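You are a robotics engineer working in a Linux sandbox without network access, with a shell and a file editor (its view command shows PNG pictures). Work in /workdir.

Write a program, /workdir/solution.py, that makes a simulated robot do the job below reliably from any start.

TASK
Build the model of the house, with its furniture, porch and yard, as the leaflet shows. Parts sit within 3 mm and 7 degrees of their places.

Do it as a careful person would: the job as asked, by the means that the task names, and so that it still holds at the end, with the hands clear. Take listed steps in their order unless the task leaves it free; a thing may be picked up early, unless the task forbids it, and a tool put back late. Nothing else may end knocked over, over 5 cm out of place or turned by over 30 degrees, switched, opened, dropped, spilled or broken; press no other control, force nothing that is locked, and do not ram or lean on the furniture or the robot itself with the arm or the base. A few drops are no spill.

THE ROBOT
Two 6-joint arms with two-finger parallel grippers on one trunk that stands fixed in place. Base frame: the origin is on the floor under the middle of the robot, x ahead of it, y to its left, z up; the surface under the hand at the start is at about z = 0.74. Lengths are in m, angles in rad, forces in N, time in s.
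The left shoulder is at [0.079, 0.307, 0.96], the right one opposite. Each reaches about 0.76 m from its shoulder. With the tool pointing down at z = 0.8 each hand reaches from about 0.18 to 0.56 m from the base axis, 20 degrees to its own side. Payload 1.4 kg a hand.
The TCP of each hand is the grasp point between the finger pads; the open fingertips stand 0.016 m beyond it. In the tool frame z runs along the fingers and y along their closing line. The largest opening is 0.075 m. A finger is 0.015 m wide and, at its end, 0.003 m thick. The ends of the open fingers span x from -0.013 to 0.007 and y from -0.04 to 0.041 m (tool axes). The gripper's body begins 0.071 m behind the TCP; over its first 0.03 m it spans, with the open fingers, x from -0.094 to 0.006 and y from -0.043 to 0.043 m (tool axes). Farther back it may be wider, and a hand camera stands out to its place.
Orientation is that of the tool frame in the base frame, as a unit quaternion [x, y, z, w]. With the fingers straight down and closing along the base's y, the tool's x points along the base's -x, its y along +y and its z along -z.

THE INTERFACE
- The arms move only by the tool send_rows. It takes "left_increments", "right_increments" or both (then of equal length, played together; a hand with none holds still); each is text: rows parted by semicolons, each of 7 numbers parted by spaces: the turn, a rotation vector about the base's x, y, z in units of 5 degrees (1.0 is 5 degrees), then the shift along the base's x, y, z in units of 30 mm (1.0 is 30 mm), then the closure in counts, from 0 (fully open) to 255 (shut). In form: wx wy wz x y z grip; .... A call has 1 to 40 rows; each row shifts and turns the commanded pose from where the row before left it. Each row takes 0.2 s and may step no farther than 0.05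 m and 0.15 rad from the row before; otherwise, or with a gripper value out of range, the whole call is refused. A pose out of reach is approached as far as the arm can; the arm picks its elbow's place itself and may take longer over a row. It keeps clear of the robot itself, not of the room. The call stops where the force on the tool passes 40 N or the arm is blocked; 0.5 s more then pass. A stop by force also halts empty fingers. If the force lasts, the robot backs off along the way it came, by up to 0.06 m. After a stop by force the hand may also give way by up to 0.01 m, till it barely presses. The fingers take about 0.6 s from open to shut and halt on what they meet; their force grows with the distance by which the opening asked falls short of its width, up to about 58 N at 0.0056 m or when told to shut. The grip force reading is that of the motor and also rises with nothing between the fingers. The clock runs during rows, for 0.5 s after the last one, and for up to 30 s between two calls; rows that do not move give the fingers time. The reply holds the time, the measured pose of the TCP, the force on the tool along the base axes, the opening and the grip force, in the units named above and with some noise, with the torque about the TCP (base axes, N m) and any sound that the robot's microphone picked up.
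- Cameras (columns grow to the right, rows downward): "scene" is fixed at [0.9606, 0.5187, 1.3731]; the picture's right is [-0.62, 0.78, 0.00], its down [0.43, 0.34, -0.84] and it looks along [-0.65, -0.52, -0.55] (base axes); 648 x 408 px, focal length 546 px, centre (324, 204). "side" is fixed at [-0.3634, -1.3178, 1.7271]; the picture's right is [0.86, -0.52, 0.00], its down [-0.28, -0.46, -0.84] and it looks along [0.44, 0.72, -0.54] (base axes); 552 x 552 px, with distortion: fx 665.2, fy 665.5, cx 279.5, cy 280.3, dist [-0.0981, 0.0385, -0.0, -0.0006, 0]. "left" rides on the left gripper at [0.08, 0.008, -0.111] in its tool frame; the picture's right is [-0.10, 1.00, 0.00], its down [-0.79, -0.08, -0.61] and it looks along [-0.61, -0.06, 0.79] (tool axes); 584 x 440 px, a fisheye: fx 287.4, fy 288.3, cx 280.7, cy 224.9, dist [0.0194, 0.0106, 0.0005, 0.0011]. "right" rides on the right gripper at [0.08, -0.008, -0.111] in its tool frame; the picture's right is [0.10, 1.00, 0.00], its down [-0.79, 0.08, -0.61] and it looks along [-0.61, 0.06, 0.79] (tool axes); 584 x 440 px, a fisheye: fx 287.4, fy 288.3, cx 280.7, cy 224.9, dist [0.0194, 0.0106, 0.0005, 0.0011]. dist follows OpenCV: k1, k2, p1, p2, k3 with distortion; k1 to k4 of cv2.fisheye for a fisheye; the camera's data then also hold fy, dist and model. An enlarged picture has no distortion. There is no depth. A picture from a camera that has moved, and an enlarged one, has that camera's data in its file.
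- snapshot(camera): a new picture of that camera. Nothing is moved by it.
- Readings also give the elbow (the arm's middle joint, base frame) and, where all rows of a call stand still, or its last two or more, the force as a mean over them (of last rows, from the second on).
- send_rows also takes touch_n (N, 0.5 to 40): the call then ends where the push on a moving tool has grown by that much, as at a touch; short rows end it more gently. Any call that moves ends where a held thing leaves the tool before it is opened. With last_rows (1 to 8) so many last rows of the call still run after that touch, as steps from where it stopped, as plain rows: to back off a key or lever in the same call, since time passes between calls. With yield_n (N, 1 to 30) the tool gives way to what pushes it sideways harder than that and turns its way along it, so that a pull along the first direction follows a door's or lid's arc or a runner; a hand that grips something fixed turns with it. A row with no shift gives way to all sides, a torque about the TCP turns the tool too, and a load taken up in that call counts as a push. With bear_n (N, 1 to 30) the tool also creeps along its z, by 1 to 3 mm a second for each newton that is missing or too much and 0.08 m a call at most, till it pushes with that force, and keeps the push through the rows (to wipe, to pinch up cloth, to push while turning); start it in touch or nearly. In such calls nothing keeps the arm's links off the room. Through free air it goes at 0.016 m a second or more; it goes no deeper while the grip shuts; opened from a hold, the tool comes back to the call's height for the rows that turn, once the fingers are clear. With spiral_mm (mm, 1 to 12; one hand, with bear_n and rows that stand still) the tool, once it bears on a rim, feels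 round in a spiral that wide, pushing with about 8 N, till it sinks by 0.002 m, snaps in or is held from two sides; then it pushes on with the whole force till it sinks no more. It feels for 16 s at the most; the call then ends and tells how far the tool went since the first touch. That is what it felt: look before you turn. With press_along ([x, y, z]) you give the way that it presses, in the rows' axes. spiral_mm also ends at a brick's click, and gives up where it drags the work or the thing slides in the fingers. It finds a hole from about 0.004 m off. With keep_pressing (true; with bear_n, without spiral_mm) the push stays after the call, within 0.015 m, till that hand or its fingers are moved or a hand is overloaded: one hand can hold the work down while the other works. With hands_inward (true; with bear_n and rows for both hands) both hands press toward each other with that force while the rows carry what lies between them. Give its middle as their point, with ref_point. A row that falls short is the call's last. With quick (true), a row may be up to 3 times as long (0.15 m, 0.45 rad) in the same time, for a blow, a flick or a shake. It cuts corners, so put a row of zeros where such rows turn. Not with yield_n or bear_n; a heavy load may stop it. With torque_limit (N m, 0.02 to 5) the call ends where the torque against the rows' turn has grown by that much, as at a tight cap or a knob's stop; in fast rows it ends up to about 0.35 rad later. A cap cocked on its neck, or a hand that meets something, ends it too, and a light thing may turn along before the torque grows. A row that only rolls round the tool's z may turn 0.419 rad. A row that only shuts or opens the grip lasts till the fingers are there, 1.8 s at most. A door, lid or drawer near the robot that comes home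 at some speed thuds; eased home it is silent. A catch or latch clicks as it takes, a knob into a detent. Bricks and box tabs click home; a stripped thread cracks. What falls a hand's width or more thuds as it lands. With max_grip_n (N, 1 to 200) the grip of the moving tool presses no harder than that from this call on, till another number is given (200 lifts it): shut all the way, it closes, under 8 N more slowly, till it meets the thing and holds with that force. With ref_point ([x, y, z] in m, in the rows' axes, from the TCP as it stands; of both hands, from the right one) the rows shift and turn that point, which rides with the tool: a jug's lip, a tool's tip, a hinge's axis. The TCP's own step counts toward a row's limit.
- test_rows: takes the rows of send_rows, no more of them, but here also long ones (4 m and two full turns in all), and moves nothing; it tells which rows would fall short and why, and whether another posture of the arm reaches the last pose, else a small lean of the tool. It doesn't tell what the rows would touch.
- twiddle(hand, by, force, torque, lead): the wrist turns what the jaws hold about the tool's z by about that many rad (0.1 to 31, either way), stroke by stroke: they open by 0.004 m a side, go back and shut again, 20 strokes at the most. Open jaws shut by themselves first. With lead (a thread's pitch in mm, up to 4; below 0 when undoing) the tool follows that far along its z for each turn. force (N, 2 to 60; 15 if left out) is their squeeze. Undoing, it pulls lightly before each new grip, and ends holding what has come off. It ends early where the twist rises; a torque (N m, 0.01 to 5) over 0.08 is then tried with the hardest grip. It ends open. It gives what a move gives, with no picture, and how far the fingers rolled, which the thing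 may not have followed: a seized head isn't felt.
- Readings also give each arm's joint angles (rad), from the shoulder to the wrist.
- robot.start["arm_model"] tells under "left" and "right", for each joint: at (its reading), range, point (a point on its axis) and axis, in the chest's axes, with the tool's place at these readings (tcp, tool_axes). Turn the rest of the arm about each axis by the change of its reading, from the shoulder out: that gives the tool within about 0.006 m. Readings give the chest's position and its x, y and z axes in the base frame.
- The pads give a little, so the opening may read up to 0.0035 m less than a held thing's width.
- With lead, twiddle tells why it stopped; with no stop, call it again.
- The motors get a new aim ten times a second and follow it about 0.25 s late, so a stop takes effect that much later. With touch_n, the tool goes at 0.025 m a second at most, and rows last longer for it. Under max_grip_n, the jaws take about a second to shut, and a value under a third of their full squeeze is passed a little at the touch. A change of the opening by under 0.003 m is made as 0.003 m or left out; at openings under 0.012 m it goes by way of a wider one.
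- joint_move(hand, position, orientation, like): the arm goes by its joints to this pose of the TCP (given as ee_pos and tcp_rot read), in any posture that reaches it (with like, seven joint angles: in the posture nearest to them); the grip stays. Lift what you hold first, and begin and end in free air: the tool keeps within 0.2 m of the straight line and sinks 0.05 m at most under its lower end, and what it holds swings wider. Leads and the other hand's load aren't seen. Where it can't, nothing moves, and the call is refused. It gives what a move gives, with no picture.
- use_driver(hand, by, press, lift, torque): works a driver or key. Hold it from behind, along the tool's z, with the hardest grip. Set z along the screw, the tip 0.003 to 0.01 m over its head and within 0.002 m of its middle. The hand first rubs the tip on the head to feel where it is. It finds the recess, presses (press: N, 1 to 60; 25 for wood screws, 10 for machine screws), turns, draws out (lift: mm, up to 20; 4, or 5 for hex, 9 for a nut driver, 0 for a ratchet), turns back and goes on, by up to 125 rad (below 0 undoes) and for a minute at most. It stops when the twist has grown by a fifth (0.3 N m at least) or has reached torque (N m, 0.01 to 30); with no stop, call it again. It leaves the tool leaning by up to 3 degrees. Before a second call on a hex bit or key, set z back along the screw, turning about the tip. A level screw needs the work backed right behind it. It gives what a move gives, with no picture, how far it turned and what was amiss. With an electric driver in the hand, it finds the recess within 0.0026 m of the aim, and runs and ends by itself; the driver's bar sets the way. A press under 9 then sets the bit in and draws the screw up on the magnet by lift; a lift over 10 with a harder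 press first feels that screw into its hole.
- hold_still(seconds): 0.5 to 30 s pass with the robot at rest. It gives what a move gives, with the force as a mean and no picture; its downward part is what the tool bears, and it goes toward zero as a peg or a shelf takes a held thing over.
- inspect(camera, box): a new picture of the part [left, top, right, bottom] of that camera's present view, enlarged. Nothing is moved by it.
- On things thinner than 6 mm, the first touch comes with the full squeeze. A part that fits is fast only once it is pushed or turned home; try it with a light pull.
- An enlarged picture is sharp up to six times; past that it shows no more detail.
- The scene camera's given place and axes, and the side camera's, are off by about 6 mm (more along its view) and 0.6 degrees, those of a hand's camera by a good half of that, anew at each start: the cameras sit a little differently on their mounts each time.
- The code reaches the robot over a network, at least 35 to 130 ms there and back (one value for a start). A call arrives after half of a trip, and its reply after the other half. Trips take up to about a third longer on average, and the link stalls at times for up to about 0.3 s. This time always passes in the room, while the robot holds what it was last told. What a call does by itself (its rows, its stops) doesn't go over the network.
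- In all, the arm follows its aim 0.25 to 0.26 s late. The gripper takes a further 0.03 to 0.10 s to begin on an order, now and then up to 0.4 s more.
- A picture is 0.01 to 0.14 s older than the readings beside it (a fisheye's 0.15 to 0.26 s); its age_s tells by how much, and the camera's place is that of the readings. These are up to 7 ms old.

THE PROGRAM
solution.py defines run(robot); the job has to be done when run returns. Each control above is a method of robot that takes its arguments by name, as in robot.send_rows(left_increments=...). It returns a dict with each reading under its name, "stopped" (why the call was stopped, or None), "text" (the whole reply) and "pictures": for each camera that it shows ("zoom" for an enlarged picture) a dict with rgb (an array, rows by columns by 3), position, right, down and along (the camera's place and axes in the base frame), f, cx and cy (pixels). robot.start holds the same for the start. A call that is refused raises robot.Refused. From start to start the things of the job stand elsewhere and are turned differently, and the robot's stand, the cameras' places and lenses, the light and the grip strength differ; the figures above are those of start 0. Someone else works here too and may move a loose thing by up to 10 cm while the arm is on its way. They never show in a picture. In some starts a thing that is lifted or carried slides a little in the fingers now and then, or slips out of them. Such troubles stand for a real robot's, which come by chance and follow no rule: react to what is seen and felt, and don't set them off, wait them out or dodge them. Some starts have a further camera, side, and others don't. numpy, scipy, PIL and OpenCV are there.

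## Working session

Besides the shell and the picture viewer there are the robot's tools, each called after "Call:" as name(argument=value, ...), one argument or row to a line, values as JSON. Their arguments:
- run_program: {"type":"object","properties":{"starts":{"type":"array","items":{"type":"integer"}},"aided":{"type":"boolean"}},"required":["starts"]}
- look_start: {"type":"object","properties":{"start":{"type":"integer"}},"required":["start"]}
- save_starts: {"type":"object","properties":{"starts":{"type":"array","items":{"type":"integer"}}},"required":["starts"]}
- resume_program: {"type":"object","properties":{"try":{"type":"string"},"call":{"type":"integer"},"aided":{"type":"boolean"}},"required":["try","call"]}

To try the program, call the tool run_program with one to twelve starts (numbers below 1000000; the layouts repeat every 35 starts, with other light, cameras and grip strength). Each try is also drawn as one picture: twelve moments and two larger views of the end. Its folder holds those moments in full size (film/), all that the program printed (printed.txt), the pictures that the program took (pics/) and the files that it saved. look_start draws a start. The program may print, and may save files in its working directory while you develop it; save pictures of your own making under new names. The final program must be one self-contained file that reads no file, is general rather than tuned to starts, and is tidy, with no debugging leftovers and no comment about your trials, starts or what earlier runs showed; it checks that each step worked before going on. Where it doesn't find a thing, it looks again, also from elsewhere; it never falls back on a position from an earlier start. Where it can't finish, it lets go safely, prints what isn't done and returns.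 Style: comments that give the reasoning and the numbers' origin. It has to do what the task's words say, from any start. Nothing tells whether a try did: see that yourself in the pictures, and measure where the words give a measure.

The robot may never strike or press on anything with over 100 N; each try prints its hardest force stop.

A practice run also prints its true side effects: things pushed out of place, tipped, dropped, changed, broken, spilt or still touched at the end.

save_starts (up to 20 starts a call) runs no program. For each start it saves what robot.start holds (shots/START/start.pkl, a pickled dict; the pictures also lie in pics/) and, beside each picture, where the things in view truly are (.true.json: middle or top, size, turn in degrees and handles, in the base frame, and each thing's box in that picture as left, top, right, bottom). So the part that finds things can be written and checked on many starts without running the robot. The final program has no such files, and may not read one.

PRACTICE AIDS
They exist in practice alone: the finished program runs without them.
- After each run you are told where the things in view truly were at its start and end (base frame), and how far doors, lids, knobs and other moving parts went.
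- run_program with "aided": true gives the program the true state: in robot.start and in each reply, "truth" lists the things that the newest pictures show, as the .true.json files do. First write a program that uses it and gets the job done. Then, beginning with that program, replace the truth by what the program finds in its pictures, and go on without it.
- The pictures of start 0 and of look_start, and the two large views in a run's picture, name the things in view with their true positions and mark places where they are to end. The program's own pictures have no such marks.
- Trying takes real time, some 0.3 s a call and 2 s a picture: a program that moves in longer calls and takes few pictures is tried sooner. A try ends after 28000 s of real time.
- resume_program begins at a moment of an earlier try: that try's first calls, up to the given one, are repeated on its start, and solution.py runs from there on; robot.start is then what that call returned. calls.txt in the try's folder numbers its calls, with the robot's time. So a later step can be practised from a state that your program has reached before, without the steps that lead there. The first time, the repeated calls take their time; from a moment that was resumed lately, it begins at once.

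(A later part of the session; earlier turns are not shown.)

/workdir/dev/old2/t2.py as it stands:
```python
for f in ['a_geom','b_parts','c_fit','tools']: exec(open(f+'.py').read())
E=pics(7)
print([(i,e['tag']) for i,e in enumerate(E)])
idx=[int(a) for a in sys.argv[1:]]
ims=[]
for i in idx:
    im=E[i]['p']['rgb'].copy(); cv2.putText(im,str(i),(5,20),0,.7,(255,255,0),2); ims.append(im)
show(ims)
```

```bash
cd /workdir/dev; cat h_build.py
```

```text
# ----------------------------------------------------------------------------------------------
# Handling: taking a part and putting it down, each watched and checked.
# ----------------------------------------------------------------------------------------------

GRIP = 35           # N
HOVER = 4 * MM      # a part is lined up this far above each gate
ALIGNED = 1.2 * MM  # half of what the chamfers make up for; the way down adds about as much
SEATING = 2 * MM    # how far the command goes on below the seat: about 4 N on these soft joints


def in_hand(part, size):
    """How a part may sit in the fingers: the pads fix it but for a slide and a turn between them."""
    return spread(size * np.array([1.5, 6, 1.5]), size * np.array([2.5, 0.7, 2.5]), part.local[:3, 3] - Z * Kind.PINCH)


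class Handler(Scene):
    def roomiest(self, arm, tools, openings, obstacles):
        """The first of these openings that leaves the fingers 3 mm of room at the tool poses, or else the last."""
        q = arm.joints(np.array(tools))
        openings = np.minimum(openings, WIDEST)
        return next((opening for opening in openings if arm.clearance(q, opening, obstacles).min() > 3 * MM), openings[-1])

    def retreat(self, arm):
        """Draw the open fingers off what they are round, the way that gets them clearest."""
        start, obstacles = arm.hand.T, self.obstacles() + (arm.other.bodies() if arm.other.load else [])
        along = start[:3, 2]
        shifts = np.array([unit(-along + aside) * distance for distance in (0.045, 0.03, 0.02)
                           for aside in (0, 0.6 * Z, *np.outer((0.5, -0.5, 1.5, -1.5), start[:3, 0]))])
        q = arm.joints(shifted(start, shifts[:, None] * np.linspace(0.2, 1, 5)[:, None]))
        room = arm.clearance(q.reshape(-1, 6), arm.opening, obstacles).reshape(len(q), -1)
        worth = 3 * room.min(1) + room[:, -1].clip(None, 0.015) + 0.005 * (unit(shifts) @ -along) + slack(q).min(1).clip(None, 0)
        arm.glide(shifted(start, shifts[worth.argmax()]))

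    def release(self, arm):
        """Open as wide as there is room, so that the fingers leave without brushing the part."""
        obstacles = [thing for thing in self.obstacles(arm.load) if thing not in (TOP, self.tray, self.base)]
        obstacles += arm.other.bodies() if arm.other.load else []
        arm.load = None
        arm.open(self.roomiest(arm, [arm.hand.T], arm.opening + MM + LEAVE_GAP * np.array([3, 2, 1.5, 1]), obstacles))
        self.retreat(arm)

    def take(self, arm, part, grasp, width):
        """Pick a part up, or take it from the other hand."""
        giver, planned = arm.other if arm.other.load is part else None, part.T
        arm.set_opening(width + TAKE_GAP)
        self.travel(arm, arm.joints(backed(planned @ grasp)))
        # It may have been moved while the arm was on its way. One view tells its height and lean
        # poorly, so those are held to what is known.
        doubt = in_hand(part, 1) if giver else spread((0.8, 0.8, 2), (2, 2, 0.5), planned[:3, 3] - part.middle)
        if not self.measure(self.pictures(self.arms if giver else [arm], part.corners, 0.05), 4 * MM, part, doubt, 8):
            part.shunned.append(grasp)
            if not giver:
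                self.doubtful[part] = 1
            raise Trouble(f'the {part.kind.name} does not show before the {arm.name} hand')
        if not giver and any(thing.near(part, 0.05) for thing in self.doubtful):
            raise Trouble(f'things are not as they were round the {part.kind.name}')
        goal = part.T @ grasp
        if np.isinf(rate(arm, goal[None, None], width + TAKE_GAP, self.obstacles(part), -0.04)):
            raise NoWay(f'the {part.kind.name} needs another grasp')
        arm.settle(backed(goal), 3 * MM, 1)
        arm.glide(backed(goal, 2 * MM))
        arm.settle(goal, 1.1 * MM)
        arm.shut(GRIP)
        # The pads give, so the opening reads a little short.
        if not -3.5 * MM < arm.opening - width < 2 * MM:
            part.shunned.append(grasp)
            if not giver:
                self.doubtful[part] = 1
            arm.open(max(width + TAKE_GAP, arm.opening + LEAVE_GAP))
            self.retreat(arm)
            raise Trouble(f'the fingers missed the {part.kind.name}')
        # Shutting has squared the part to the pads and drawn it between them; it kept its place otherwise.
        slide = difference(inv(arm.hand.T) @ part.T, inv(grasp))[3:] * (1, 0, 1)
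        arm.load, part.parent, part.local = part, arm.hand, shifted(inv(grasp), slide)
        if giver:
            self.release(giver)
        else:
            arm.glide(shifted(arm.hand.T, Z * (part.kind.depth + 12 * MM)))

    def watch(self, arm, watchers, seat, least=0):
        """Measure the held part against its seat, searching ever wider for it in the fingers."""
        part = arm.load
        views = self.pictures(watchers, np.vstack([part.corners, seat.corners[seat.shape.corners[:, 2] <= 0]]))
        for size, starts, reach in ((0.3, 1, 2), (1, 12, 4), (2.5, 40, 6))[least:]:
            if self.measure(views, reach * MM, part, in_hand(part, size), starts, [seat.parent]):
                return
        raise Trouble(f'the {part.kind.name} does not show in the {arm.name} hand')

    def centred(self, seat, part):
        """The shift along its length that leaves a part the most room between its neighbours."""
        shifts = at(x=np.linspace(-1.2, 1.2, 13))
        neighbours = [thing for thing in self.things if thing.parent is seat.parent and thing is not part]
        room = gaps(apply(seat.above(seat.gates[0] - 20 * MM) @ shifts, part.shape.corners), 0, neighbours).min(1)
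        return shifts[(room - 0.1 * np.abs(shifts[:, 0, 3])).argmax()] if len(seat.gates) > 1 else np.eye(4)

    def put(self, arm, seat, turn):
        """Lower the held part into a seat, watched by both hands' cameras, and let go."""
        part, kind = arm.load, seat.kind
        way = self.centred(seat, part) @ turn

        def tool(height):
            return seat.above(height) @ way @ inv(part.local)

        def height():
            return (part.corners - apply(seat.T @ way, part.shape.corners))[:, 2].max()

        # The house may be moved while the arm is on its way, so the part comes in above all of it if it can.
        near = seat.gates[0] + OVERHEAD
        skyline = max(thing.corners[:, 2].max() for thing in self.things if seat.lineage()[-1] in thing.lineage())
        tops = np.linspace(max(near, skyline - seat.T[2, 3] + kind.depth + 10 * MM), near, 5)
        costs = rate(arm, np.array([[tool(top)] for top in tops]), arm.opening, self.obstacles(part), 0.05)
        top = tops[np.r_[np.isfinite(costs[:-1]), True].argmax()]
        self.travel(arm, arm.joints(tool(top)))
        swept = [body for h in (top, near, 0) for body in arm.bodies(arm.joints(tool(h)), arm.opening + LEAVE_GAP)]
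        watchers = [arm] + [arm.other] * bool(self.face([arm.other], seat.middle, [arm.camera.T], seat, swept))
        self.watch(arm, watchers, seat, 1)
        if any(thing.near(seat, 0.05) for thing in self.doubtful):
            raise Trouble(f'things are not as they were round the place of the {kind.name}')
        if np.isinf(put_costs(arm, seat, (turn @ inv(part.local))[None], np.array([arm.opening + MM]),
                              self.obstacles(part), -0.04, kind.drop)[0, 0]):
            raise NoWay(f'the {kind.name} sits askew in the fingers')
        arm.settle(tool(top), 3 * MM, 1)
        for gate, below in zip(seat.gates, (*seat.gates[1:], None)):
            # Between close neighbours the way down is made in short steps, each put right.
            for h in np.linspace(height(), gate + HOVER, 2 if gate == seat.gates[0] else 4)[1:]:
                arm.glide(tool(h))
                arm.settle(tool(h), ALIGNED, 1)
            for _ in range(3):
                self.watch(arm, watchers, seat)
                seen = arm.miss(tool(gate + HOVER))
                arm.settle(tool(gate + HOVER), ALIGNED)
                if seen < 3 * ALIGNED and arm.miss(tool(gate + HOVER)) < 1.3 * ALIGNED:
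                    break
            arm.glide(tool(gate - 9 * MM if below else -SEATING))
            # On the rim it stays at the gate's height. Anything lower is friction: go on a little.
            for _ in range(2):
                if not below and 0.7 * MM < height() < max(gate - 2 * MM, HOVER):
                    arm.glide(shifted(arm.hand.T, -Z * min(height() + MM, 3.5 * MM)))
            self.watch(arm, watchers, seat)
            if height() > (gate - 3 * MM if below else kind.drop + 0.5 * MM):
                arm.glide(tool(near + 5 * MM))
                raise Trouble(f'the {kind.name} did not go in')
        self.place(part, part.T)
        self.release(arm)
        shown = self.measure(self.pictures(watchers, part.corners), 3 * MM, part, spread(3, 1.5), 6, [seat.parent])
        self.place(part, part.T)
        if not shown or not seat.holds(part):
            self.doubtful[part] = 1
            raise Trouble(f'the {kind.name} does not sit well')


# ----------------------------------------------------------------------------------------------
# Building: one move at a time, each chosen from how things stand now.
# ----------------------------------------------------------------------------------------------

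PATIENCE = 16  # troubles in a row, without a step gained, before the job is given up


class Builder(Handler):
    inspected = None  # how many steps were done when the house was last looked over

    @property
    def held(self):
        return next((arm.load for arm in self.arms if arm.load), None)

    @property
    def done(self):
        """The parts of the steps that are done, from the first on."""
        return list(itertools.takewhile(bool, map(self.sitter, self.seats)))

    def spots(self, part, shunned=()):
        """Places to set a part down upright: free holders that fit it, and level room that no seat needs."""
        kind, others = part.kind, self.obstacles(part)
        spots = [Seat(kind, T, self.tray) for kinds, T in SLOTS if kind in kinds]
        spots = [spot for spot in spots if gaps(spot.corners + Z * kind.depth, 0, [o for o in others if o is not self.tray]).min() > 3 * MM]
        tops = [(self.base, 130, 100, 0), (self.tray, 175, 450, 0)]
        tops += [(floor, 66, 46, 11) for floor in self.done if floor.kind is FLOOR and floor is not part]
        for top, x, y, z in tops if kind.stands else ():
            local = at(RANDOM.uniform(-x, x, 2000), RANDOM.uniform(-y, y, 2000), z, RANDOM.uniform(0, 360, 2000)) @ kind.rests[0]
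            local = local[(np.abs(apply(local, kind.shape.corners)[..., :2]) < (x * MM, y * MM)).all((1, 2))][:600]
            skin = apply(top.T @ local, kind.shape.skin(8 * MM))
            holes = [seat for seat in self.seats if seat.parent is top and seat.local[2, 3] < (z + 1) * MM]
            free = ((gaps(skin + Z * 3 * MM, 0, [top]).min(1) > 2.5 * MM) & (gaps(skin, 0, holes).min(1) > 0)
                    & (gaps(skin, 0, [o for o in others if o not in (top, TOP, self.tray)]).min(1) > 6 * MM))
            spots += [Seat(kind, T, top, (0,)) for T in local[free][:60]]
        spots = [spot for spot in spots if not any(spot.near(place, 0.07) for place in shunned)]
        # Both hands reach best straight ahead of the robot.
        return sorted(spots, key=lambda spot: length(spot.middle[:2] - (0.36, 0)) + 0.15 * RANDOM.random())

    def above(self, body, lowest, highest):
        """The parts, other than those of finished steps, that a body would meet between these lifts."""
        swept = [Body(body.shape, shifted(body.T, Z * lift)) for lift in np.linspace(lowest, highest, 5)]
        return [part for part in self.parts[1:] if part in self.things and part not in (body, self.held, *self.done)
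                and gaps(apply(part.T, part.shape.skin(4 * MM)), 0, swept).min() < -2.5 * MM]

    def uppermost(self, part):
        """The part itself if it can be lifted, or else the one that has to come off it first."""
        riders = [rider for rider in self.above(part, 6 * MM, 20 * MM) if rider.middle[2] > part.middle[2]]
        return self.uppermost(max(riders, key=lambda rider: rider.middle[2])) if riders else part

    def plan(self, part, seat):
        """The next move toward a seat; with less room to spare if there is no other way."""
        for spare in (0.05, 0, -0.03):
            with contextlib.suppress(NoWay):
                return next_move(self.arms, part, seat, lambda: self.spots(part), self.obstacles(part), spare)
        return None

    def plan_aside(self, part, shunned=()):
        """The next move that gets a part out of the way."""
        for spot, spare in itertools.product(self.spots(part, shunned)[:25], (0.05, -0.03)):
            with contextlib.suppress(NoWay):
                return next_move(self.arms, part, spot, None, self.obstacles(part), spare)
        return None

    def perform(self, part, action, arm, *rest):
        if action == 'take':
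            self.take(arm, part, *rest)
        elif action == 'put':
            self.put(arm, *rest)
        else:
            self.travel(arm, rest[0])
            self.take(rest[1], part, *rest[2:])

    def advance(self, seat):
        """One move toward filling a seat: with its part, or with what is in the way of that."""
        loose = [part for part in self.parts[1:] if part in self.things and part not in self.done]
        fitting = [part for part in loose if part.kind is seat.kind]
        fitting.sort(key=lambda part: (part is not self.held, any(self.sitter(other) is part for other in self.seats),
                                       length(part.middle - seat.middle)))
        blockers = [part for part in self.above(seat, 0, seat.gates[0] + OVERHEAD) if part is not fitting[0]]
        for part in [] if blockers else fitting:
            if self.held is part or not self.held and self.uppermost(part) is part:
                move = self.plan(part, seat)
                if move:
                    return self.perform(part, *move)
        wanted = seat, fitting[0]
        neighbours = [part for part in loose if part not in fitting and any(part.near(place, place.shape.radius + 0.03) for place in wanted)]
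        neighbours.sort(key=lambda part: min(length(part.middle - place.middle) for place in wanted))
        for part in [self.held] if self.held else map(self.uppermost, blockers + neighbours):
            move = self.plan_aside(part, [place for place in wanted if place is not part])
            if move:
                return self.perform(part, *move)
        if not self.held:
            self.doubtful[fitting[0]] = 1
        raise NoWay(f'no grasp brings the {seat.kind.name} to its place')

    def recover(self, arm):
        """After a stop: see whether the load is still there, and doubt all that the hand may have hit."""
        part, arm.load = arm.load, None
        arm.send([arm.aim], rest=3)
        if part and arm.opening > Arm.EMPTY:
            arm.load = part
        elif part:
            self.lose(part)
        tips = arm.hand.T[:3, 3]
        for thing in self.parts:
            if thing in self.things and thing is not self.held and gaps(tips[None], 0, [thing], 0.1)[0] < 0.04:
                self.doubtful[thing] = 1

    def step(self):
        """Clear up a doubt, look for what is missing, or make a move. Says whether there is more to do."""
        count = len(self.done)
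        seat = self.seats[count] if count < len(self.seats) else None
        doubtful = [part for part in self.doubtful if part is not self.held]
        # A part that a later step needs may yet turn up; only the present step's can't be done without.
        needed = self.base in self.missing or seat and all(part in self.missing or part in self.done for part in self.parts if part.kind is seat.kind)
        if doubtful:
            self.confirm(max(doubtful, key=lambda part: part.shape.radius))
        elif needed or any(part.searches < 2 for part in self.missing):
            self.seek()
            if self.missing:
                raise Trouble('not found: ' + ', '.join(part.kind.name for part in self.missing))
        elif self.inspected != count and not self.held and (not seat or seat.kind in (FLOOR, ROOF)):
            # What the floor and the roof cover can't be put right afterwards.
            self.inspected = count
            self.inspect()
        elif seat:
            self.advance(seat)
        else:
            return False
        return True

    def build(self):
        troubles, best, stopped = 0, 0, None
        for _ in range(30 * len(self.seats)):
            try:
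                if stopped:
                    self.recover(stopped)
                    stopped = None
                if not self.step():
                    return
            except Trouble as trouble:
                print(f'Step {len(self.done) + 1}: {trouble}.')
                troubles, stopped = troubles + 1, getattr(trouble, 'arm', None)
            if len(self.done) > best:
                troubles, best = 0, len(self.done)
                for arm in self.arms:
                    arm.wary = 0
            if troubles > PATIENCE:
                return

    def finish(self):
        """Set down what is still held, and take the hands away."""
        for _ in range(3):
            with contextlib.suppress(Trouble):
                move = self.held and self.plan_aside(self.held)
                if move:
                    self.perform(self.held, *move)
        for arm in self.arms:
            with contextlib.suppress(Trouble):
                if arm.load:
                    # With no place for it, it is lowered till it is just clear of what is under it.
                    drops = np.arange(0, 0.3, 0.004)
                    q = arm.joints(shifted(arm.hand.T, -drops[:, None] * Z))
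                    free = (slack(q) > 0) & (arm.clearance(q, arm.opening, self.obstacles(arm.load), arm.cargo) > 0)
                    arm.follow(q[:max(1, free.argmin())], 0.016)
                    self.release(arm)
                self.park(arm)


def run(robot):
    builder = Builder(robot)
    for _ in range(4):
        try:
            builder.survey()
        except Trouble as trouble:
            print(f'Looking round: {trouble}.')
            builder.finish()
            builder.forget()
        else:
            builder.build()
            break
    builder.finish()
    undone = [seat.kind.name for seat in builder.seats if not builder.sitter(seat)]
    print('Not in place: ' + ', '.join(undone) + '.' if undone else 'The house is built.')
```

```bash
cd /workdir/dev; cat z_log.py z_run.py mk lg pl
```

```text
# ======================= dev only =======================
import pickle, time, io, traceback
np.set_printoptions(precision=2, suppress=True, linewidth=200)
def d6(d): return (d / six(1, 1)).round(1)
def p6(T): return '(%.1f %.1f %.1f yaw %.1f lean %.1f)' % (*(T[:3, 3] / MM), np.degrees(np.arctan2(T[1, 0], T[0, 0])), np.degrees(angle(T[:3, 2], Z)))
def name_of(b): return getattr(getattr(b, 'kind', None), 'name', 'cam' if b.shape is None else 'body').replace(' ', '_')[:9]
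SHARED = {n: v for n, v in globals().items() if isinstance(v, (Kind, Body, Shape))}
SHARED |= {n + '.shape': v.shape for n, v in SHARED.items() if isinstance(v, (Kind, Body))}
SHARED |= {'TRUNK%d' % i: b for i, b in enumerate(TRUNK)} | {'LINK%d' % i: b for i, b in enumerate(LINK_SHAPES)} | {'hand%d' % i: hand_shape(i) for i in range(77)}
SHARED_ID = {id(v): n for n, v in SHARED.items()}
class Packer(pickle.Pickler):
    def persistent_id(self, o):
        if isinstance(o, Recorder): return 'ROBOT'
        if isinstance(o, np.ndarray) and o.ndim == 3 and o.size > 100000: return ('pic', PICS[id(o)][0]) if id(o) in PICS else ('drop', 0)
        return SHARED_ID.get(id(o))
    def reducer_override(self, o):
        if type(o) in CLASSES.values(): return (object.__new__, (type(o),), {k: v for k, v in o.__dict__.items() if k not in ('image', 'claims')} | ({'claims': None, 'claimers': []} if isinstance(o, View) else {}))
        return NotImplemented
class Unpacker(pickle.Unpickler):
    folder, robot = '.', None
    def persistent_load(self, n):
        if n == 'ROBOT': return self.robot
        if isinstance(n, tuple):
            if n[0] != 'pic': return None
            a = cv2.imread('%s/rec/%03d.png' % (self.folder, n[1]))[..., ::-1].copy(); return a
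        return SHARED[n]
    def find_class(self, module, name):
        return CLASSES[name] if name in CLASSES else super().find_class(module, name)
CLASSES = {n: v for n, v in globals().items() if isinstance(v, type) and v.__module__ == Body.__module__ and n not in ('Packer', 'Unpacker')}
import sys, types, os
sys.modules['devclasses'] = types.ModuleType('devclasses')
for n, v in CLASSES.items(): v.__module__ = 'devclasses'; setattr(sys.modules['devclasses'], n, v)
PICS = {}
def dump(o, name):
    with open('rec/%s.pkl' % name, 'wb') as f: Packer(f).dump(o)
def load(folder, name, robot=None):
    u = Unpacker(open('%s/rec/%s.pkl' % (folder, name), 'rb')); u.folder, u.robot = folder, robot; return u.load()
class Recorder:
    def __init__(self, robot):
        os.makedirs('rec', exist_ok=True); self.robot, self.start, self.Refused, self.calls, self.moves, self.t = robot, robot.start, robot.Refused, 0, [], 0
        self.keep(robot.start)
    def keep(self, r):
        self.last = r
        for p in r.get('pictures', {}).values():
            p['rgb'] = np.asarray(p['rgb']); PICS[id(p['rgb'])] = (len(PICS), p['rgb']); cv2.imwrite('rec/%03d.png' % (len(PICS) - 1), p['rgb'][..., ::-1])
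    def __getattr__(self, name):
        def call(**k):
            r = getattr(self.robot, name)(**k); self.calls += 1; self.keep(r)
            self.moves.append((name, k, {a: b for a, b in r.items() if a != 'pictures'}))
            extra = [l for l in r['text'].split('\n') if any(w in l.lower() for w in ('sound', 'hear', 'thud', 'click'))]
            if r['stopped'] or extra: both('  !! call', self.calls, r['stopped'], extra)
            return r
        return call
def wrap(owner, name):
    def deco(f):
        old = owner[name] if isinstance(owner, dict) else getattr(owner, name)
        new = lambda *a, **k: f(old, *a, **k)
        owner.__setitem__(name, new) if isinstance(owner, dict) else setattr(owner, name, new)
    return deco
LAST = {}
SHORT = print
LOG = None
def print(*a, **k):
    if LOG: SHORT(*a, file=LOG, flush=True)
    else: SHORT(*a)
def both(*a): SHORT(*a); LOG and print(*a)
@wrap(globals(), 'fit')
def _(old, pairs, others, priors, reach):
    pairs = list(pairs); bodies = dict.fromkeys(b for v, b in pairs); m, c = old(pairs, others, priors, reach)
    LAST.update(m=m, c=c, d={b: difference(b.local, T) for b, (T, _) in priors.items()}, s={b: support(m, b) for b in bodies}, k={b: sum(x.count for x in m if x.body is b) for b in bodies}); return m, c
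def calls(self): return getattr(self.robot, 'calls', 0)
@wrap(Scene, 'measure')
def _(old, self, views, reach, subject=None, *a):
    n = [PICS.get(id(v.rgb), (-1,))[0] for v in views]; t = time.time(); before = set(self.doubtful)
    LAST['n'] = LAST.get('n', 0) + 1
    if LOG: dump((self, (views, reach, subject, *a)), 'm%03d' % LAST['n'])
    ok = old(self, views, reach, subject, *a)
    print('  m%d c%d p%s %s %.1fs' % (LAST['n'], calls(self), n, 'ok' if ok else 'FAILED', time.time() - t), *('%s %.2f/%d' % (name_of(b), s, LAST['k'][b]) for b, s in LAST['s'].items() if b is subject or (b is self.base and s) or (LAST['k'][b] > 60 and s < .48)),
          '|', *('%s%s' % (name_of(b), d6(d)) for b, d in LAST['d'].items() if b is subject or b.shape is None), *(['DOUBT'] + [name_of(b) for b in set(self.doubtful) - before] if set(self.doubtful) - before else []))
    return ok
@wrap(Scene, 'search_base')
def _(old, self, view, seeds=None):
    s, T = old(self, view, seeds); print('  base search %.2f' % s, p6(T)); return s, T
@wrap(Scene, 'measure_fingers')
def _(old, self, arm):
    before = arm.hand.local; old(self, arm); print('  fingers', arm.name, np.array(list(LAST['s'].values())), d6(difference(inv(arm.hand.local), inv(before))))
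@wrap(Scene, 'find_tray')
def _(old, self, views):
    old(self, views); print('  tray', p6(self.tray.T))
@wrap(Scene, 'find_missing')
def _(old, self, *a):
    if LOG: LAST['f'] = LAST.get('f', 0) + 1; dump((self, a), 'find%d' % LAST['f'])
    print(' find_missing', LAST.get('f'), *map(name_of, self.missing)); old(self, *a); print(' still missing', *map(name_of, self.missing))
@wrap(Search, 'find')
def _(old, self, kind, rests, places):
    t = time.time(); s, T = old(self, kind, rests, places); print('  find', kind.name, len(rests), len(places), '%.2f' % s, p6(T), '%.1fs' % (time.time() - t)); return s, T
@wrap(Search, 'near')
def _(old, self, kind, T0):
    t = time.time(); s, T = old(self, kind, T0); print('  near', kind.name, '%.2f' % s, p6(T), d6(difference(T, T0)), '%.1fs' % (time.time() - t)); return s, T
@wrap(Scene, 'confirm')
def _(old, self, part):
    print(' confirm', name_of(part), p6(part.T)); LAST['confirms'] = LAST.get('confirms', 0) + 1; return old(self, part)
def err(arm, goal): return d6(difference(arm.hand.T @ pose(p=Z * .009), goal @ pose(p=Z * .009)))
@wrap(Arm, 'glide')
def _(old, self, goal, *a):
    d = length(goal[:3, 3] - self.hand.T[:3, 3]) / MM; old(self, goal, *a); print('   %s c%d %.0f' % ('fix' if a else 'glide', calls(self), d), err(self, goal), 'lead', ((self.aim - self.q) * 1e3).round().astype(int), 'F', np.round(self.robot.last[self.name + '_ft_force']).astype(int))
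@wrap(Arm, 'send')
def _(old, self, aims, *a, **k):
    old(self, aims, *a, **k); LAST.setdefault('sends', []).append((self.name, np.array(aims), self.q, self.trend, bool(self.load), calls(self)))
@wrap(Arm, 'shut')
def _(old, self, force):
    T = self.hand.T; old(self, force); print('   shut %.1f' % (self.opening / MM), self.robot.last[self.name + '_grip_force'], err(self, T))
@wrap(Scene, 'travel')
def _(old, self, arm, goal):
    n, t = calls(self), time.time(); old(self, arm, goal); print('   travel', arm.name, calls(self) - n, '%.1fs' % (time.time() - t), err(arm, arm.tool(goal)))
@wrap(Handler, 'take')
def _(old, self, arm, part, grasp, width):
    print(' TAKE c%d' % calls(self), arm.name, name_of(part), p6(part.T), 'width %.1f lean %.0f' % (width / MM, angle((part.T @ grasp)[:3, 2], -Z) / DEG), (apply(grasp, Z * .009) / MM).round()); old(self, arm, part, grasp, width)
@wrap(Handler, 'put')
def _(old, self, arm, seat, turn):
    part = arm.load; print(' PUT c%d' % calls(self), arm.name, name_of(part), 'seat' if seat in self.seats else 'SPOT', p6(seat.T), 'lean %.0f' % (angle((seat.T @ turn @ inv(part.local))[:3, 2], -Z) / DEG)); LAST['seat'] = seat, turn, part
    try: old(self, arm, seat, turn)
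    finally: LAST['seat'] = None
    print('  result', d6(difference(inv(seat.T) @ part.T, turn)), 'misfit %.1f %.1f' % tuple(np.divide(seat.misfit(part), (MM, DEG))))
@wrap(Scene, 'measure')
def _(old, self, *a):
    ok = old(self, *a)
    if LAST.get('seat'): seat, turn, part = LAST['seat']; print('     rel', d6(difference(inv(seat.T) @ part.T, turn)))
    return ok
@wrap(Builder, 'step')
def _(old, self):
    if LOG: dump(self, 's%04d' % calls(self))
    print('STEP c%d t%.0f' % (calls(self), time.time() - LAST.get('t0', 0)))
    if LAST.get('until') and LAST['until'](self): return False
    try: return old(self)
    except Trouble as e: both('TROUBLE c%d step %d' % (calls(self), len(self.done) + 1), e); raise
RESUME = None
UNTIL = 20
real_run = run
def run(robot):
    global LOG
    robot = Recorder(robot); LAST['t0'] = time.time(); LOG = open('log.txt', 'w')
    LAST['until'] = lambda b: UNTIL < 20 and len(b.done) >= UNTIL
    made = []
    init = Scene.__init__; Scene.__init__ = lambda self, r: (init(self, r), made.append(self))[0]
    try:
        if RESUME:
            b = load(RESUME[0], 's%04d' % RESUME[1], robot); robot.calls = RESUME[1]; made.append(b); b.build(); b.finish()
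        else:
            real_run(robot)
    except Exception: both(traceback.format_exc())
    b = made[0]
    both('seated', sum(bool(b.sitter(s)) for s in b.seats), 'worst', np.max([np.divide(s.misfit(b.sitter(s)), (MM, DEG)) for s in b.seats if b.sitter(s)] + [(0, 0)], 0).round(1), 'confirms', LAST.get('confirms', 0))
    dump(b, 'end')
    pickle.dump((robot.moves, LAST.get('sends')), open('rec/moves.pkl', 'wb')); both('time %.0f calls %d' % (time.time() - LAST['t0'], robot.calls))
#!/bin/sh
cd /workdir/dev; cat a_geom.py b_parts.py c_arm.py d_fit.py e_find.py f_plan.py g_eyes.py $(ls h_build.py 2>/dev/null) z_log.py ${1:-z_run.py} > ../solution.py; python3 -m pyflakes ../solution.py 2>/dev/null; python3 -c "exec(compile(open('../solution.py').read(),'s','exec'),{'__name__':'sol'})"
#!/bin/sh
# lg run from to : log between calls
python3 - "$@" <<'E'
import sys,re,glob
f=glob.glob('/workdir/runs/%s*/log.txt'%sys.argv[1])[0]; a,b=int(sys.argv[2]),int(sys.argv[3]); c=0
for l in open(f):
    m=re.search(r'\bc(\d+)\b',l)
    if m: c=int(m.group(1))
    if a<=c<=b and not l.startswith('Step') and (len(sys.argv)<5 or re.search(sys.argv[4],l)): print(re.sub(r'\[ ','[',re.sub(r'(?<=\S) +',' ',l.rstrip())).replace('. ',' ').replace('.]',']').replace('-0 ','0 ')[:200])
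E
#!/usr/bin/env python3
# pl run : one line per take / put
import sys,re,glob
def sq(l): return re.sub(r'\[ ','[',re.sub(r'(?<=\S) +',' ',l.strip())).replace('. ',' ').replace('.]',']').replace('-0 ','0 ')
f=glob.glob('/workdir/runs/%s*/log.txt'%sys.argv[1])[0]; a,b=(int(sys.argv[2]),int(sys.argv[3])) if len(sys.argv)>2 else (0,99999); line=''; c=0; rel=[]
def flush():
    global line,rel
    if line and a<=c0<=b: print(line,*rel[-3:])
    line='';rel=[]
c0=0
for l in open(f):
    l=sq(l); m=re.search(r'\bc(\d+)\b',l)
    if m: c=int(m[1])
    if l.startswith(('TAKE','PUT')): flush(); c0=c; w=l.split(); line=' '.join([w[0][0]+w[1][1:],w[2][0],w[3]]+(['SPOT'] if 'SPOT' in l else [])+['L'+re.findall(r'lean (\d+)',l)[-1]])
    elif l.startswith('shut'): line+=' '+l
    elif l.startswith('rel'): rel.append(l[4:])
    elif l.startswith('TROUBLE'): flush(); a<=c<=b and print('  !',l[8:])
    elif l.startswith('confirm'): flush(); c0=c; line='  '+' '.join(l.split()[:2])
    elif l.startswith('near') and line.startswith('  confirm'): line+=' '+re.search(r'\d\.\d\d',l)[0]+' '+l[l.index('['):l.index(']')+1]
    elif l.startswith('STEP'): flush()
flush()
```

```bash
cd /workdir/dev; ls ../runs | tail -8; cat ntools.py z_run.py n.py; ./pl 023_s9 2>/dev/null | head -3; ls -d ../runs/023*; du -sh ../runs
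```

```text
022_start0
022_start5
022_start6
022_start9
023_start0
023_start5
023_start6
023_start9
import pickle,json,glob,sys,time
np.set_printoptions(precision=3,suppress=True,linewidth=170)
def draw(view,bodies,others=None,scale=2,crop=None,col=(255,0,255),sp=3,gain=1):
    im=cv2.resize(view.rgb,None,fx=scale,fy=scale,interpolation=cv2.INTER_CUBIC if scale>=1 else cv2.INTER_AREA)
    if gain!=1: im=(255*(im/255.)**(1/gain)).astype(np.uint8)
    for b in bodies:
        P,_=view.edges_of(b,bodies if others is None else others,sp)
        if len(P):
            for u in (view.project(apply(b.T,P))+.5)*scale-.5: cv2.circle(im,tuple(np.round(u*16).astype(int)),11,col,-1,cv2.LINE_AA,4)
    if crop is not None: im=im[max(0,int(crop[1]*scale)):int(crop[3]*scale),max(0,int(crop[0]*scale)):int(crop[2]*scale)]
    return im
def show(ims,cols=3,name='a'):
    h=max(i.shape[0] for i in ims); w=max(i.shape[1] for i in ims); rows=-(-len(ims)//cols)
    o=np.zeros((h*rows,w*min(cols,len(ims)),3),np.uint8)
    for k,i in enumerate(ims): o[k//cols*h:k//cols*h+i.shape[0],k%cols*w:k%cols*w+i.shape[1]]=i
    cv2.imwrite(f'/workdir/v/{name}.png',o[...,::-1])
def label(im,t):
    im=np.ascontiguousarray(im); cv2.putText(im,str(t),(3,14),0,.45,(0,0,0),3); cv2.putText(im,str(t),(3,14),0,.45,(255,255,0),1); return im
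def d6(d): return (d/six(1,1)).round(2)
def p6(T): return '(%.1f %.1f %.1f yaw %.1f lean %.1f)'%(*(T[:3,3]/MM),np.degrees(np.arctan2(T[1,0],T[0,0])),np.degrees(angle(T[:3,2],Z)))
def truth(s):
    D={}
    for f in glob.glob(f'/workdir/shots/{s%35}/pics/*.true.json'):
        for t in json.load(open(f))['things']: D[(t['name'],tuple(t['centre']))]=t
    return list(D.values())
def start(s): return pickle.load(open(f'/workdir/shots/{s}/start.pkl','rb'))
def ortho(view,T,ur,vr,S=6,grid=10,gain=1.0):
    u=np.arange(ur[0],ur[1],1/S); v=np.arange(vr[1],vr[0],-1/S); U,V=np.meshgrid(u,v)
    px=view.project(apply(T,np.stack([U,V,0*U],-1)*MM)).astype(np.float32)
    im=cv2.remap(view.rgb,px,None,cv2.INTER_CUBIC); im=(255*(im/255.)**(1/gain)).astype(np.uint8); o=im.copy()
    for a in range(-600,600,grid):
        if ur[0]<=a<ur[1]: x=int(round((a-ur[0])*S)); cv2.line(o,(x,0),(x,o.shape[0]),(0,255,255),1); cv2.putText(im,str(a),(x+2,12),0,.4,(255,255,0),1); cv2.putText(o,str(a),(x+2,12),0,.4,(255,255,0),1)
        if vr[0]<a<=vr[1]: y=int(round((vr[1]-a)*S)); cv2.line(o,(0,y),(o.shape[1],y),(0,255,255),1); cv2.putText(im,str(a),(2,y-2),0,.4,(255,255,0),1); cv2.putText(o,str(a),(2,y-2),0,.4,(255,255,0),1)
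    return cv2.addWeighted(im,.7,o,.3,0)
def frame(u,v,o=(0,0,0)): return pose(np.c_[u,v,np.cross(u,v)],np.array(o)*MM)
KINDS=list(dict.fromkeys(s[0] for s in STEPS))
def use(f): exec(compile(open('/workdir/dev/'+f).read().rsplit("\nif __name__",1)[0],f,'exec'),globals())
def faces(matches,shape,blur=.7*MM,minw=8):
    """least squares outward shift of each plane of shape"""
    n=len(shape.planes); H=np.eye(n)/(2*MM)**2; g=np.zeros(n); W=np.zeros(n)
    for m in matches:
        if m.body.shape is not shape: continue
        r,w,world,normal=m.terms(blur); on=np.abs(m.points@shape.planes[:,:3].T+shape.planes[:,3])<.02*MM
        own=np.maximum.reduceat(m.points@shape.planes[:,:3].T+shape.planes[:,3],shape.first,axis=1)<.02*MM
        on&=np.repeat(own,np.diff(np.r_[shape.first,n]),axis=1)
        J=on*(normal@m.body.T[:3,:3]@shape.planes[:,:3].T); ww=4*w*min(1,60/m.count)
        H+=J.T@(J*ww[:,None]); g+=J.T@(r*ww); W+=(on*w[:,None]).sum(0)
    d=-np.linalg.solve(H,g); sd=np.sqrt(np.diag(np.linalg.inv(H)))
    for k,f in enumerate(shape.first):
        out=[]
        for i in range(f,f+len(shape.solids[k].planes)):
            p=shape.planes[i]; a=np.abs(p[:3]).argmax()
            if W[i]>minw and sd[i]<.5*MM: out.append(('%s%s %.1f>%.1f'%('+' if p[a]>0 else '-','xyz'[a],-p[3]*p[a]/MM,(-p[3]+d[i])*p[a]/MM)) if abs(p[a])>.999 else '%s%+.1f'%(p[:3].round(1),d[i]/MM))
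        print('   solid',k,*sorted(out,key=lambda s:s[1::-1]),sep='  ')
def plot(x,y,c=None,xr=(-30,30),yr=(-30,30),size=230,title='',step=10,line=False):
    im=np.full((size,size,3),255,np.uint8); X_=lambda v:int((v-xr[0])/(xr[1]-xr[0])*size); Y_=lambda v:int((yr[1]-v)/(yr[1]-yr[0])*size)
    for g in np.arange(-100,100)*step: cv2.line(im,(X_(g),0),(X_(g),size),(120,)*3 if g==0 else (225,)*3); cv2.line(im,(0,Y_(g)),(size,Y_(g)),(120,)*3 if g==0 else (225,)*3)
    if line: cv2.line(im,(X_(-99),Y_(-99)),(X_(99),Y_(99)),(0,160,0))
    for i in range(len(x)):
        t=0 if c is None else float(np.clip(c[i],-1,1)); cv2.circle(im,(X_(x[i]),Y_(y[i])),1,(int(255*max(t,0)),0,int(255*max(-t,0))),-1)
    cv2.rectangle(im,(0,0),(size-1,size-1),(0,0,0)); cv2.putText(im,title,(3,12),0,.4,(0,0,0)); return im
RESUME = None
UNTIL = 20
real_run = run
def run(robot):
    global LOG
    robot = Recorder(robot); LAST['t0'] = time.time(); LOG = open('log.txt', 'w')
    LAST['until'] = lambda b: UNTIL < 20 and len(b.done) >= UNTIL
    made = []
    init = Scene.__init__; Scene.__init__ = lambda self, r: (init(self, r), made.append(self))[0]
    try:
        if RESUME:
            b = load(RESUME[0], 's%04d' % RESUME[1], robot); robot.calls = RESUME[1]; made.append(b); b.build(); b.finish()
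        else:
            real_run(robot)
    except Exception: both(traceback.format_exc())
    b = made[0]
    both('seated', sum(bool(b.sitter(s)) for s in b.seats), 'worst', np.max([np.divide(s.misfit(b.sitter(s)), (MM, DEG)) for s in b.seats if b.sitter(s)] + [(0, 0)], 0).round(1), 'confirms', LAST.get('confirms', 0))
    dump(b, 'end')
    pickle.dump((robot.moves, LAST.get('sends')), open('rec/moves.pkl', 'wb')); both('time %.0f calls %d' % (time.time() - LAST['t0'], robot.calls))
import os
for f in ['a_geom','b_parts','c_arm','d_fit','e_find','f_plan','g_eyes','h_build','z_log','ntools']:
    if os.path.exists('/workdir/dev/'+f+'.py'): exec(compile(open('/workdir/dev/'+f+'.py').read(),f+'.py','exec'))
../runs/023_start0
../runs/023_start5
../runs/023_start6
../runs/023_start9
2.9G	../runs
```

```bash
cd /workdir/dev; ./pl 023_start5 | uniq | cut -c1-170 | head -70; df -h /workdir | tail -1
```

```text
  confirm chimney_p 0.40 [-59.6 1.8 3 -0.5 -6.2 -1.7]
  confirm roof 0.54 [-0.6 0.3 0.2 2.1 -0.9 -3.5]
  confirm upper_flo 0.62 [-0.1 -0.2 0 -0.2 0.2 0 ]
  confirm porch_roo 0.66 [-4 13.5 0.3 -1.1 -0.4 3.1]
  confirm tree 0.62 [1.2 -0.9 -0.7 0.5 0.8 -0.2]
  confirm tree 0.61 [1 0 20.1 0.9 0.1 -0.8]
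  confirm table 0.63 [1.1 -0.5 0.7 0.2 0 0.5]
  confirm bed 0.60 [0.3 1.8 -0.3 -0.5 -0.6 0.5]
  confirm sofa 0.37 [0.8 1.3 1 -0.8 -0.3 1.7]
T102 l sofa L19 shut 49.4 32.4 [0 -0.1 0.1 1.3 0.2 1.1]
P110 l sofa L20 [1.5 0 -0.2 1.1 -0.1 9.9] [0.6 -0.4 -0.1 -0.1 0.8 -0.5] [0.9 -1.6 -0.5 0.2 0.6 -0.1]
T127 l table L30 shut 49.3 33.6 [-0.1 0.4 0.2 -1.4 -0.3 -0.6]
P137 l table L30 [0 -0.4 0 0.2 -0.2 8.8] [0 -0.1 -0.1 0 0.3 0 ] [0.2 0.1 0.2 -0.1 0.1 -0.2]
T166 r doorway_w L10 shut 5.4 34.4 [0.2 -0.5 0 1.6 1 1.1]
P178 r doorway_w L10 [-0.2 -0.1 0.2 1.3 -2 9.8] [-0.4 0.1 -0.1 -0.1 0.4 0.1] [-0.1 0 0 -0.1 0.3 0.1]
T198 r long_bric L30 shut 5.3 34.4 [0 0 -0.1 0.2 0.2 0.6]
P209 r long_bric L30 [-0.7 0 -0.1 1 -1.3 10.8] [-0.5 0.1 0.2 -0.5 -0.9 0.1] [-0.8 0 0.1 -0.5 -1.2 0 ]
T231 r short_bri L30 shut 5.3 34.5 [-0.1 -0.2 0.4 0.4 0.1 -1.7]
P239 r short_bri L30 [-0.6 0.2 -0.8 -0.8 -0.7 51.6] [0.4 0.2 -0.1 -0.1 -0.5 11.9] [-0.4 -0.6 -0.3 0.6 -0.3 5.4]
  ! c262 step 5 the short brick wall did not go in
P262 r short_bri L34 [1.3 -0.1 0.8 1.7 2.9 82.7] [0 0.3 0.2 -1.5 -0.4 64.1] [0.5 -2.4 0.1 10.3 3.5 62 ]
  ! c276 step 5 the short brick wall did not go in
P276 r short_bri L34 [-0.6 0.2 0.1 0.1 0.3 11.2] [-0.2 0.7 0.8 -0.2 -0.1 1 ] [-0.3 0 -0.1 0.2 0 0.2]
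T300 l short_bri L20 shut 5.3 34.5 [-0.3 0 0 0.4 -0.3 -0.5]
P306 l short_bri L20 [-0.3 -0.4 -0.2 1.1 0 9.9] [0.1 0.3 -0.3 -0.6 -0.1 0 ] [2.4 -0.1 -0.1 -0.2 2.7 0 ]
T345 r column L0 shut 9.1 33.7 [0.1 0.1 0.3 -0.9 0.4 -1.5]
P351 r column L0 [-0.3 0.5 0.1 0.3 -1.9 11.8] [-0.1 -0.3 -0.1 0.1 0.1 0 ] [-0.2 0 0.3 0.1 0.1 0.1]
T370 r column L10 shut 9.1 33.3 [-0.1 -0.2 -0.1 1.1 -0.2 1 ]
P380 r column L10 [0.2 -0.2 -0.5 1.2 -0.5 10.7] [0.2 0.1 -0.2 0.1 -0.2 0.1] [0 -0.3 -0.5 0.2 0 0.1]
T400 l short_blu L10 shut 5.3 35.8 [-0.2 0 -0.2 0.4 0.1 1.3]
P412 l short_blu SPOT L10 [-0.2 0.2 -0.1 -1.1 -0.6 11.6] [0 0 0 -0.1 -0.5 0.4] [0.2 0 0.1 -0.2 -0.5 0.4]
  ! c438 step 9 no grasp brings the porch roof to its place
  confirm porch_roo 0.69 [-0.8 -0.1 0.1 0.3 0.6 -0.2]
  ! c443 step 9 no grasp brings the porch roof to its place
  confirm porch_roo 0.66 [-0.1 -0.1 0 0.5 -0.3 -0.1]
  ! c447 step 9 no grasp brings the porch roof to its place
  confirm porch_roo 0.65 [0.2 0 0.4 -0.5 0 0.5]
  ! c451 step 9 no grasp brings the porch roof to its place
  confirm porch_roo 0.70 [0 0 -0.2 0.2 0 -0.1]
  ! c455 step 9 no grasp brings the porch roof to its place
  confirm porch_roo 0.69 [-0.2 0 -0.1 0.6 -0.2 -0.3]
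  ! c459 step 9 no grasp brings the porch roof to its place
  confirm porch_roo 0.67 [0.3 0 0.1 -0.2 0 0.4]
  ! c463 step 9 no grasp brings the porch roof to its place
  confirm porch_roo 0.70 [-0.2 0 -0.1 0.4 0 -0.2]
  ! c467 step 9 no grasp brings the porch roof to its place
  confirm porch_roo 0.68 [0.2 0 0.1 -0.2 0 0.2]
  ! c471 step 9 no grasp brings the porch roof to its place
  confirm porch_roo 0.67 [-0.1 0 -0.1 0 0 0 ]
  ! c475 step 9 no grasp brings the porch roof to its place
  confirm porch_roo 0.71 [-0.2 0 0 0.5 0.1 -0.3]
  ! c479 step 9 no grasp brings the porch roof to its place
  confirm porch_roo 0.69 [0.2 0 0.1 -0.4 0 0.4]
  ! c483 step 9 no grasp brings the porch roof to its place
  confirm porch_roo 0.68 [-0.3 0 -0.1 0.2 0 -0.1]
  ! c487 step 9 no grasp brings the porch roof to its place
  confirm porch_roo 0.73 [0.2 0 0.1 -0.1 0 0.1]
  ! c491 step 9 no grasp brings the porch roof to its place
  confirm porch_roo 0.71 [0 0 0 0 0.1 0.1]
  ! c495 step 9 no grasp brings the porch roof to its place
  confirm porch_roo 0.67 [0 0 -0.1 -0.2 0 0 ]
  ! c499 step 9 no grasp brings the porch roof to its place
  confirm porch_roo 0.67 [-0.1 0 0 -0.3 0.1 0 ]
  ! c503 step 9 no grasp brings the porch roof to its place
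/dev/vda        252G  4.6G   77G   6% /
```

```bash
cd /workdir/dev; ./lg 023_start6 195 232 | cut -c1-170 | head -90
```

```text
   fix c195 1 [-0.8 0.3 0 -0.3 0 1.8] lead [3 6 1 -6 10 4] F [0 0 0]
   fix c196 2 [-0.1 -0.1 0.4 -0.1 0 0.9] lead [2 8 0 -6 7 -4] F [-1 1 0]
   glide c197 14 [-0.3 -0.3 -0.1 0.8 -0.8 10.6] lead [2 26 22 -42 7 -9] F [1 -2 5]
  m54 c199 p[76, 77] ok 0.6s lawn_base 0.81/704 long_bric 0.70/740 | cam[0 0.1 -0.1 -0.2 0.2 0.6] cam[0 0 0 0 -0.1 0 ] long_bric[0.3 0.3 0 0.3 -0.3 -0.7]
     rel [-0.5 0 -0.2 0.6 -1.2 9.8]
   glide c200 19 [0.1 0.3 -0.2 0.2 -0.7 -12.1] lead [1 -8 2 -3 9 1] F [-1 1 -2]
TROUBLE c200 step 4 the long brick wall did not go in
STEP c200 t447
 PUT c200 left long_bric seat (414.9 55.5 771.2 yaw -13.8 lean 0.0) lean 3
   travel left 2 5.8s [0.2 0.3 0.1 -0.4 -0.3 -0.1]
   travel right 1 3.7s [-0.2 0.8 -0.2 -2.8 1.5 -2.9]
  m55 c205 p[78, 79] ok 1.5s lawn_base 0.80/512 long_bric 0.66/396 | cam[-0.1 0.1 0 0.1 -0.1 0.1] cam[0 -0.1 0 0.4 0 -0.3] long_bric[-2.2 -1.7 0.3 -1.2 2.9 0.8]
     rel [2.3 -1.3 -0.3 1.1 2.2 78.1]
   fix c206 2 [0.8 -0.8 -0.3 -0.8 0.7 0 ] lead [-3 3 5 -8 -7 -9] F [-2 0 -1]
   glide c207 68 [-0.2 -0.1 -0.2 -0.3 -0.1 0.1] lead [-3 6 6 -13 -4 -5] F [0 -1 0]
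  m56 c209 p[80, 81] ok 0.9s lawn_base 0.81/707 long_bric 0.64/714 | cam[0 0.1 0 0 0.3 0 ] cam[0 0 0 -0.1 -0.1 -0.1] long_bric[1.8 0.1 -0.2 0.1 -2 -1.6]
     rel [-2 0.1 0 -0.5 -2 13.1]
   fix c210 2 [-0.7 0.3 0.1 0.3 -1 1.2] lead [-1 2 7 -9 10 2] F [-2 0 0]
   fix c211 2 [-0.6 0.1 0.4 0.4 -0.8 -0.8] lead [2 3 9 -8 17 -1] F [1 -1 0]
   fix c212 1 [-0.3 0.1 0.1 0.2 -0.6 0.1] lead [3 3 3 2 20 -8] F [-1 1 -1]
   glide c213 14 [-0.3 -0.1 0 0.5 -1.3 11.4] lead [2 19 31 -41 23 -9] F [1 -1 6]
  m57 c215 p[82, 83] ok 0.6s lawn_base 0.80/703 long_bric 0.62/659 | cam[-0.2 0.1 -0.1 -0.4 -0.1 0.5] cam[0 0 0 0.1 0 0 ] long_bric[0.1 -0.2 0.1 -0.1 -0.1 -0.4]
     rel [-0.5 -0.3 -0.2 0.3 -2.4 10.3]
   glide c216 18 [0.2 0 -0.1 -0.7 0.3 -11.1] lead [-4 -4 0 3 21 -4] F [-1 -1 -1]
TROUBLE c216 step 4 the long brick wall did not go in
STEP c216 t481
 PUT c216 left long_bric seat (414.9 55.5 771.2 yaw -13.7 lean 0.0) lean 2
   travel left 2 9.0s [0.6 0.3 0 -0.4 2.2 -1.8]
   travel right 1 3.6s [0 0.7 -0.1 -2.7 2.7 -2.1]
  m58 c221 p[84, 85] ok 1.0s lawn_base 0.80/507 long_bric 0.64/366 | cam[-0.1 0 0.1 0.3 0 0 ] cam[0.1 0 -0.1 0.4 0.1 -0.3] long_bric[0.1 -0.9 0 -0.6 -0.1 1 ]
     rel [0.4 -0.5 0 -0.4 1.3 76.6]
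   glide c222 65 [0.4 -0.4 -0.1 1.1 1.5 6.1] lead [-1 10 20 -30 -3 -7] F [-1 0 2]
   fix c223 6 [0.4 -0.3 -0.1 0.5 1.5 5.2] lead [-2 16 23 -40 -8 -1] F [1 -1 4]
  m59 c225 p[86, 87] ok 1.0s lawn_base 0.80/813 long_bric 0.66/701 | cam[0.1 0.1 0 -0.1 0.4 0.3] cam[0 0 0 -0.1 0 0.2] long_bric[0.1 0 0 -0.1 -0.2 0.4]
     rel [0.4 -0.1 -0.1 -0.1 2.2 16.4]
   fix c226 5 [0.3 -0.2 0 0.1 1.6 4.5] lead [-1 23 26 -49 -12 1] F [5 -3 7]
   fix c227 5 [0.1 0 0 -0.3 1.2 4.2] lead [2 29 27 -58 -12 2] F [2 0 7]
   fix c228 4 [0.1 0 0 -0.3 1.1 4.1] lead [2 35 29 -66 -13 2] F [1 -1 9]
   fix c229 4 [0.1 0 0 -0.3 1 3.9] lead [2 41 31 -74 -15 3] F [0 1 10]
  m60 c231 p[88, 89] ok 0.9s lawn_base 0.78/806 long_bric 0.66/717 | cam[0 -0.1 0 0.4 0.7 0.8] cam[0 0 0 -0.1 -0.2 0.1] long_bric[-0.1 0 0 -0.1 0.1 0.1]
     rel [0.2 -0.1 0 0 2 16.3]
   fix c232 5 [0.1 -0.2 0 0.4 1.6 4.3] lead [3 48 32 -81 -17 4] F [0 1 11]
```

```bash
cd /workdir/dev; cat t2.py; S=.8 C=2 python3 t2.py 023_start6 57 60
```

```text
exec(open('n.py').read())
# draw the views of some measurements with the things as then believed
F=glob.glob('/workdir/runs/%s*'%sys.argv[1])[0]; ims=[]; sc_=float(os.environ.get('S',.7))
for n in sys.argv[2:]:
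    sc,a=load(F,'m%03d'%int(n))
    if os.environ.get('FIT'): sc.measure(*a)
    for v in a[0]: ims.append(label(draw(v,[] if os.environ.get('RAW') else sc.things[1:],sc.things,scale=sc_,sp=7),n))
show(ims,int(os.environ.get('C',3)))
```

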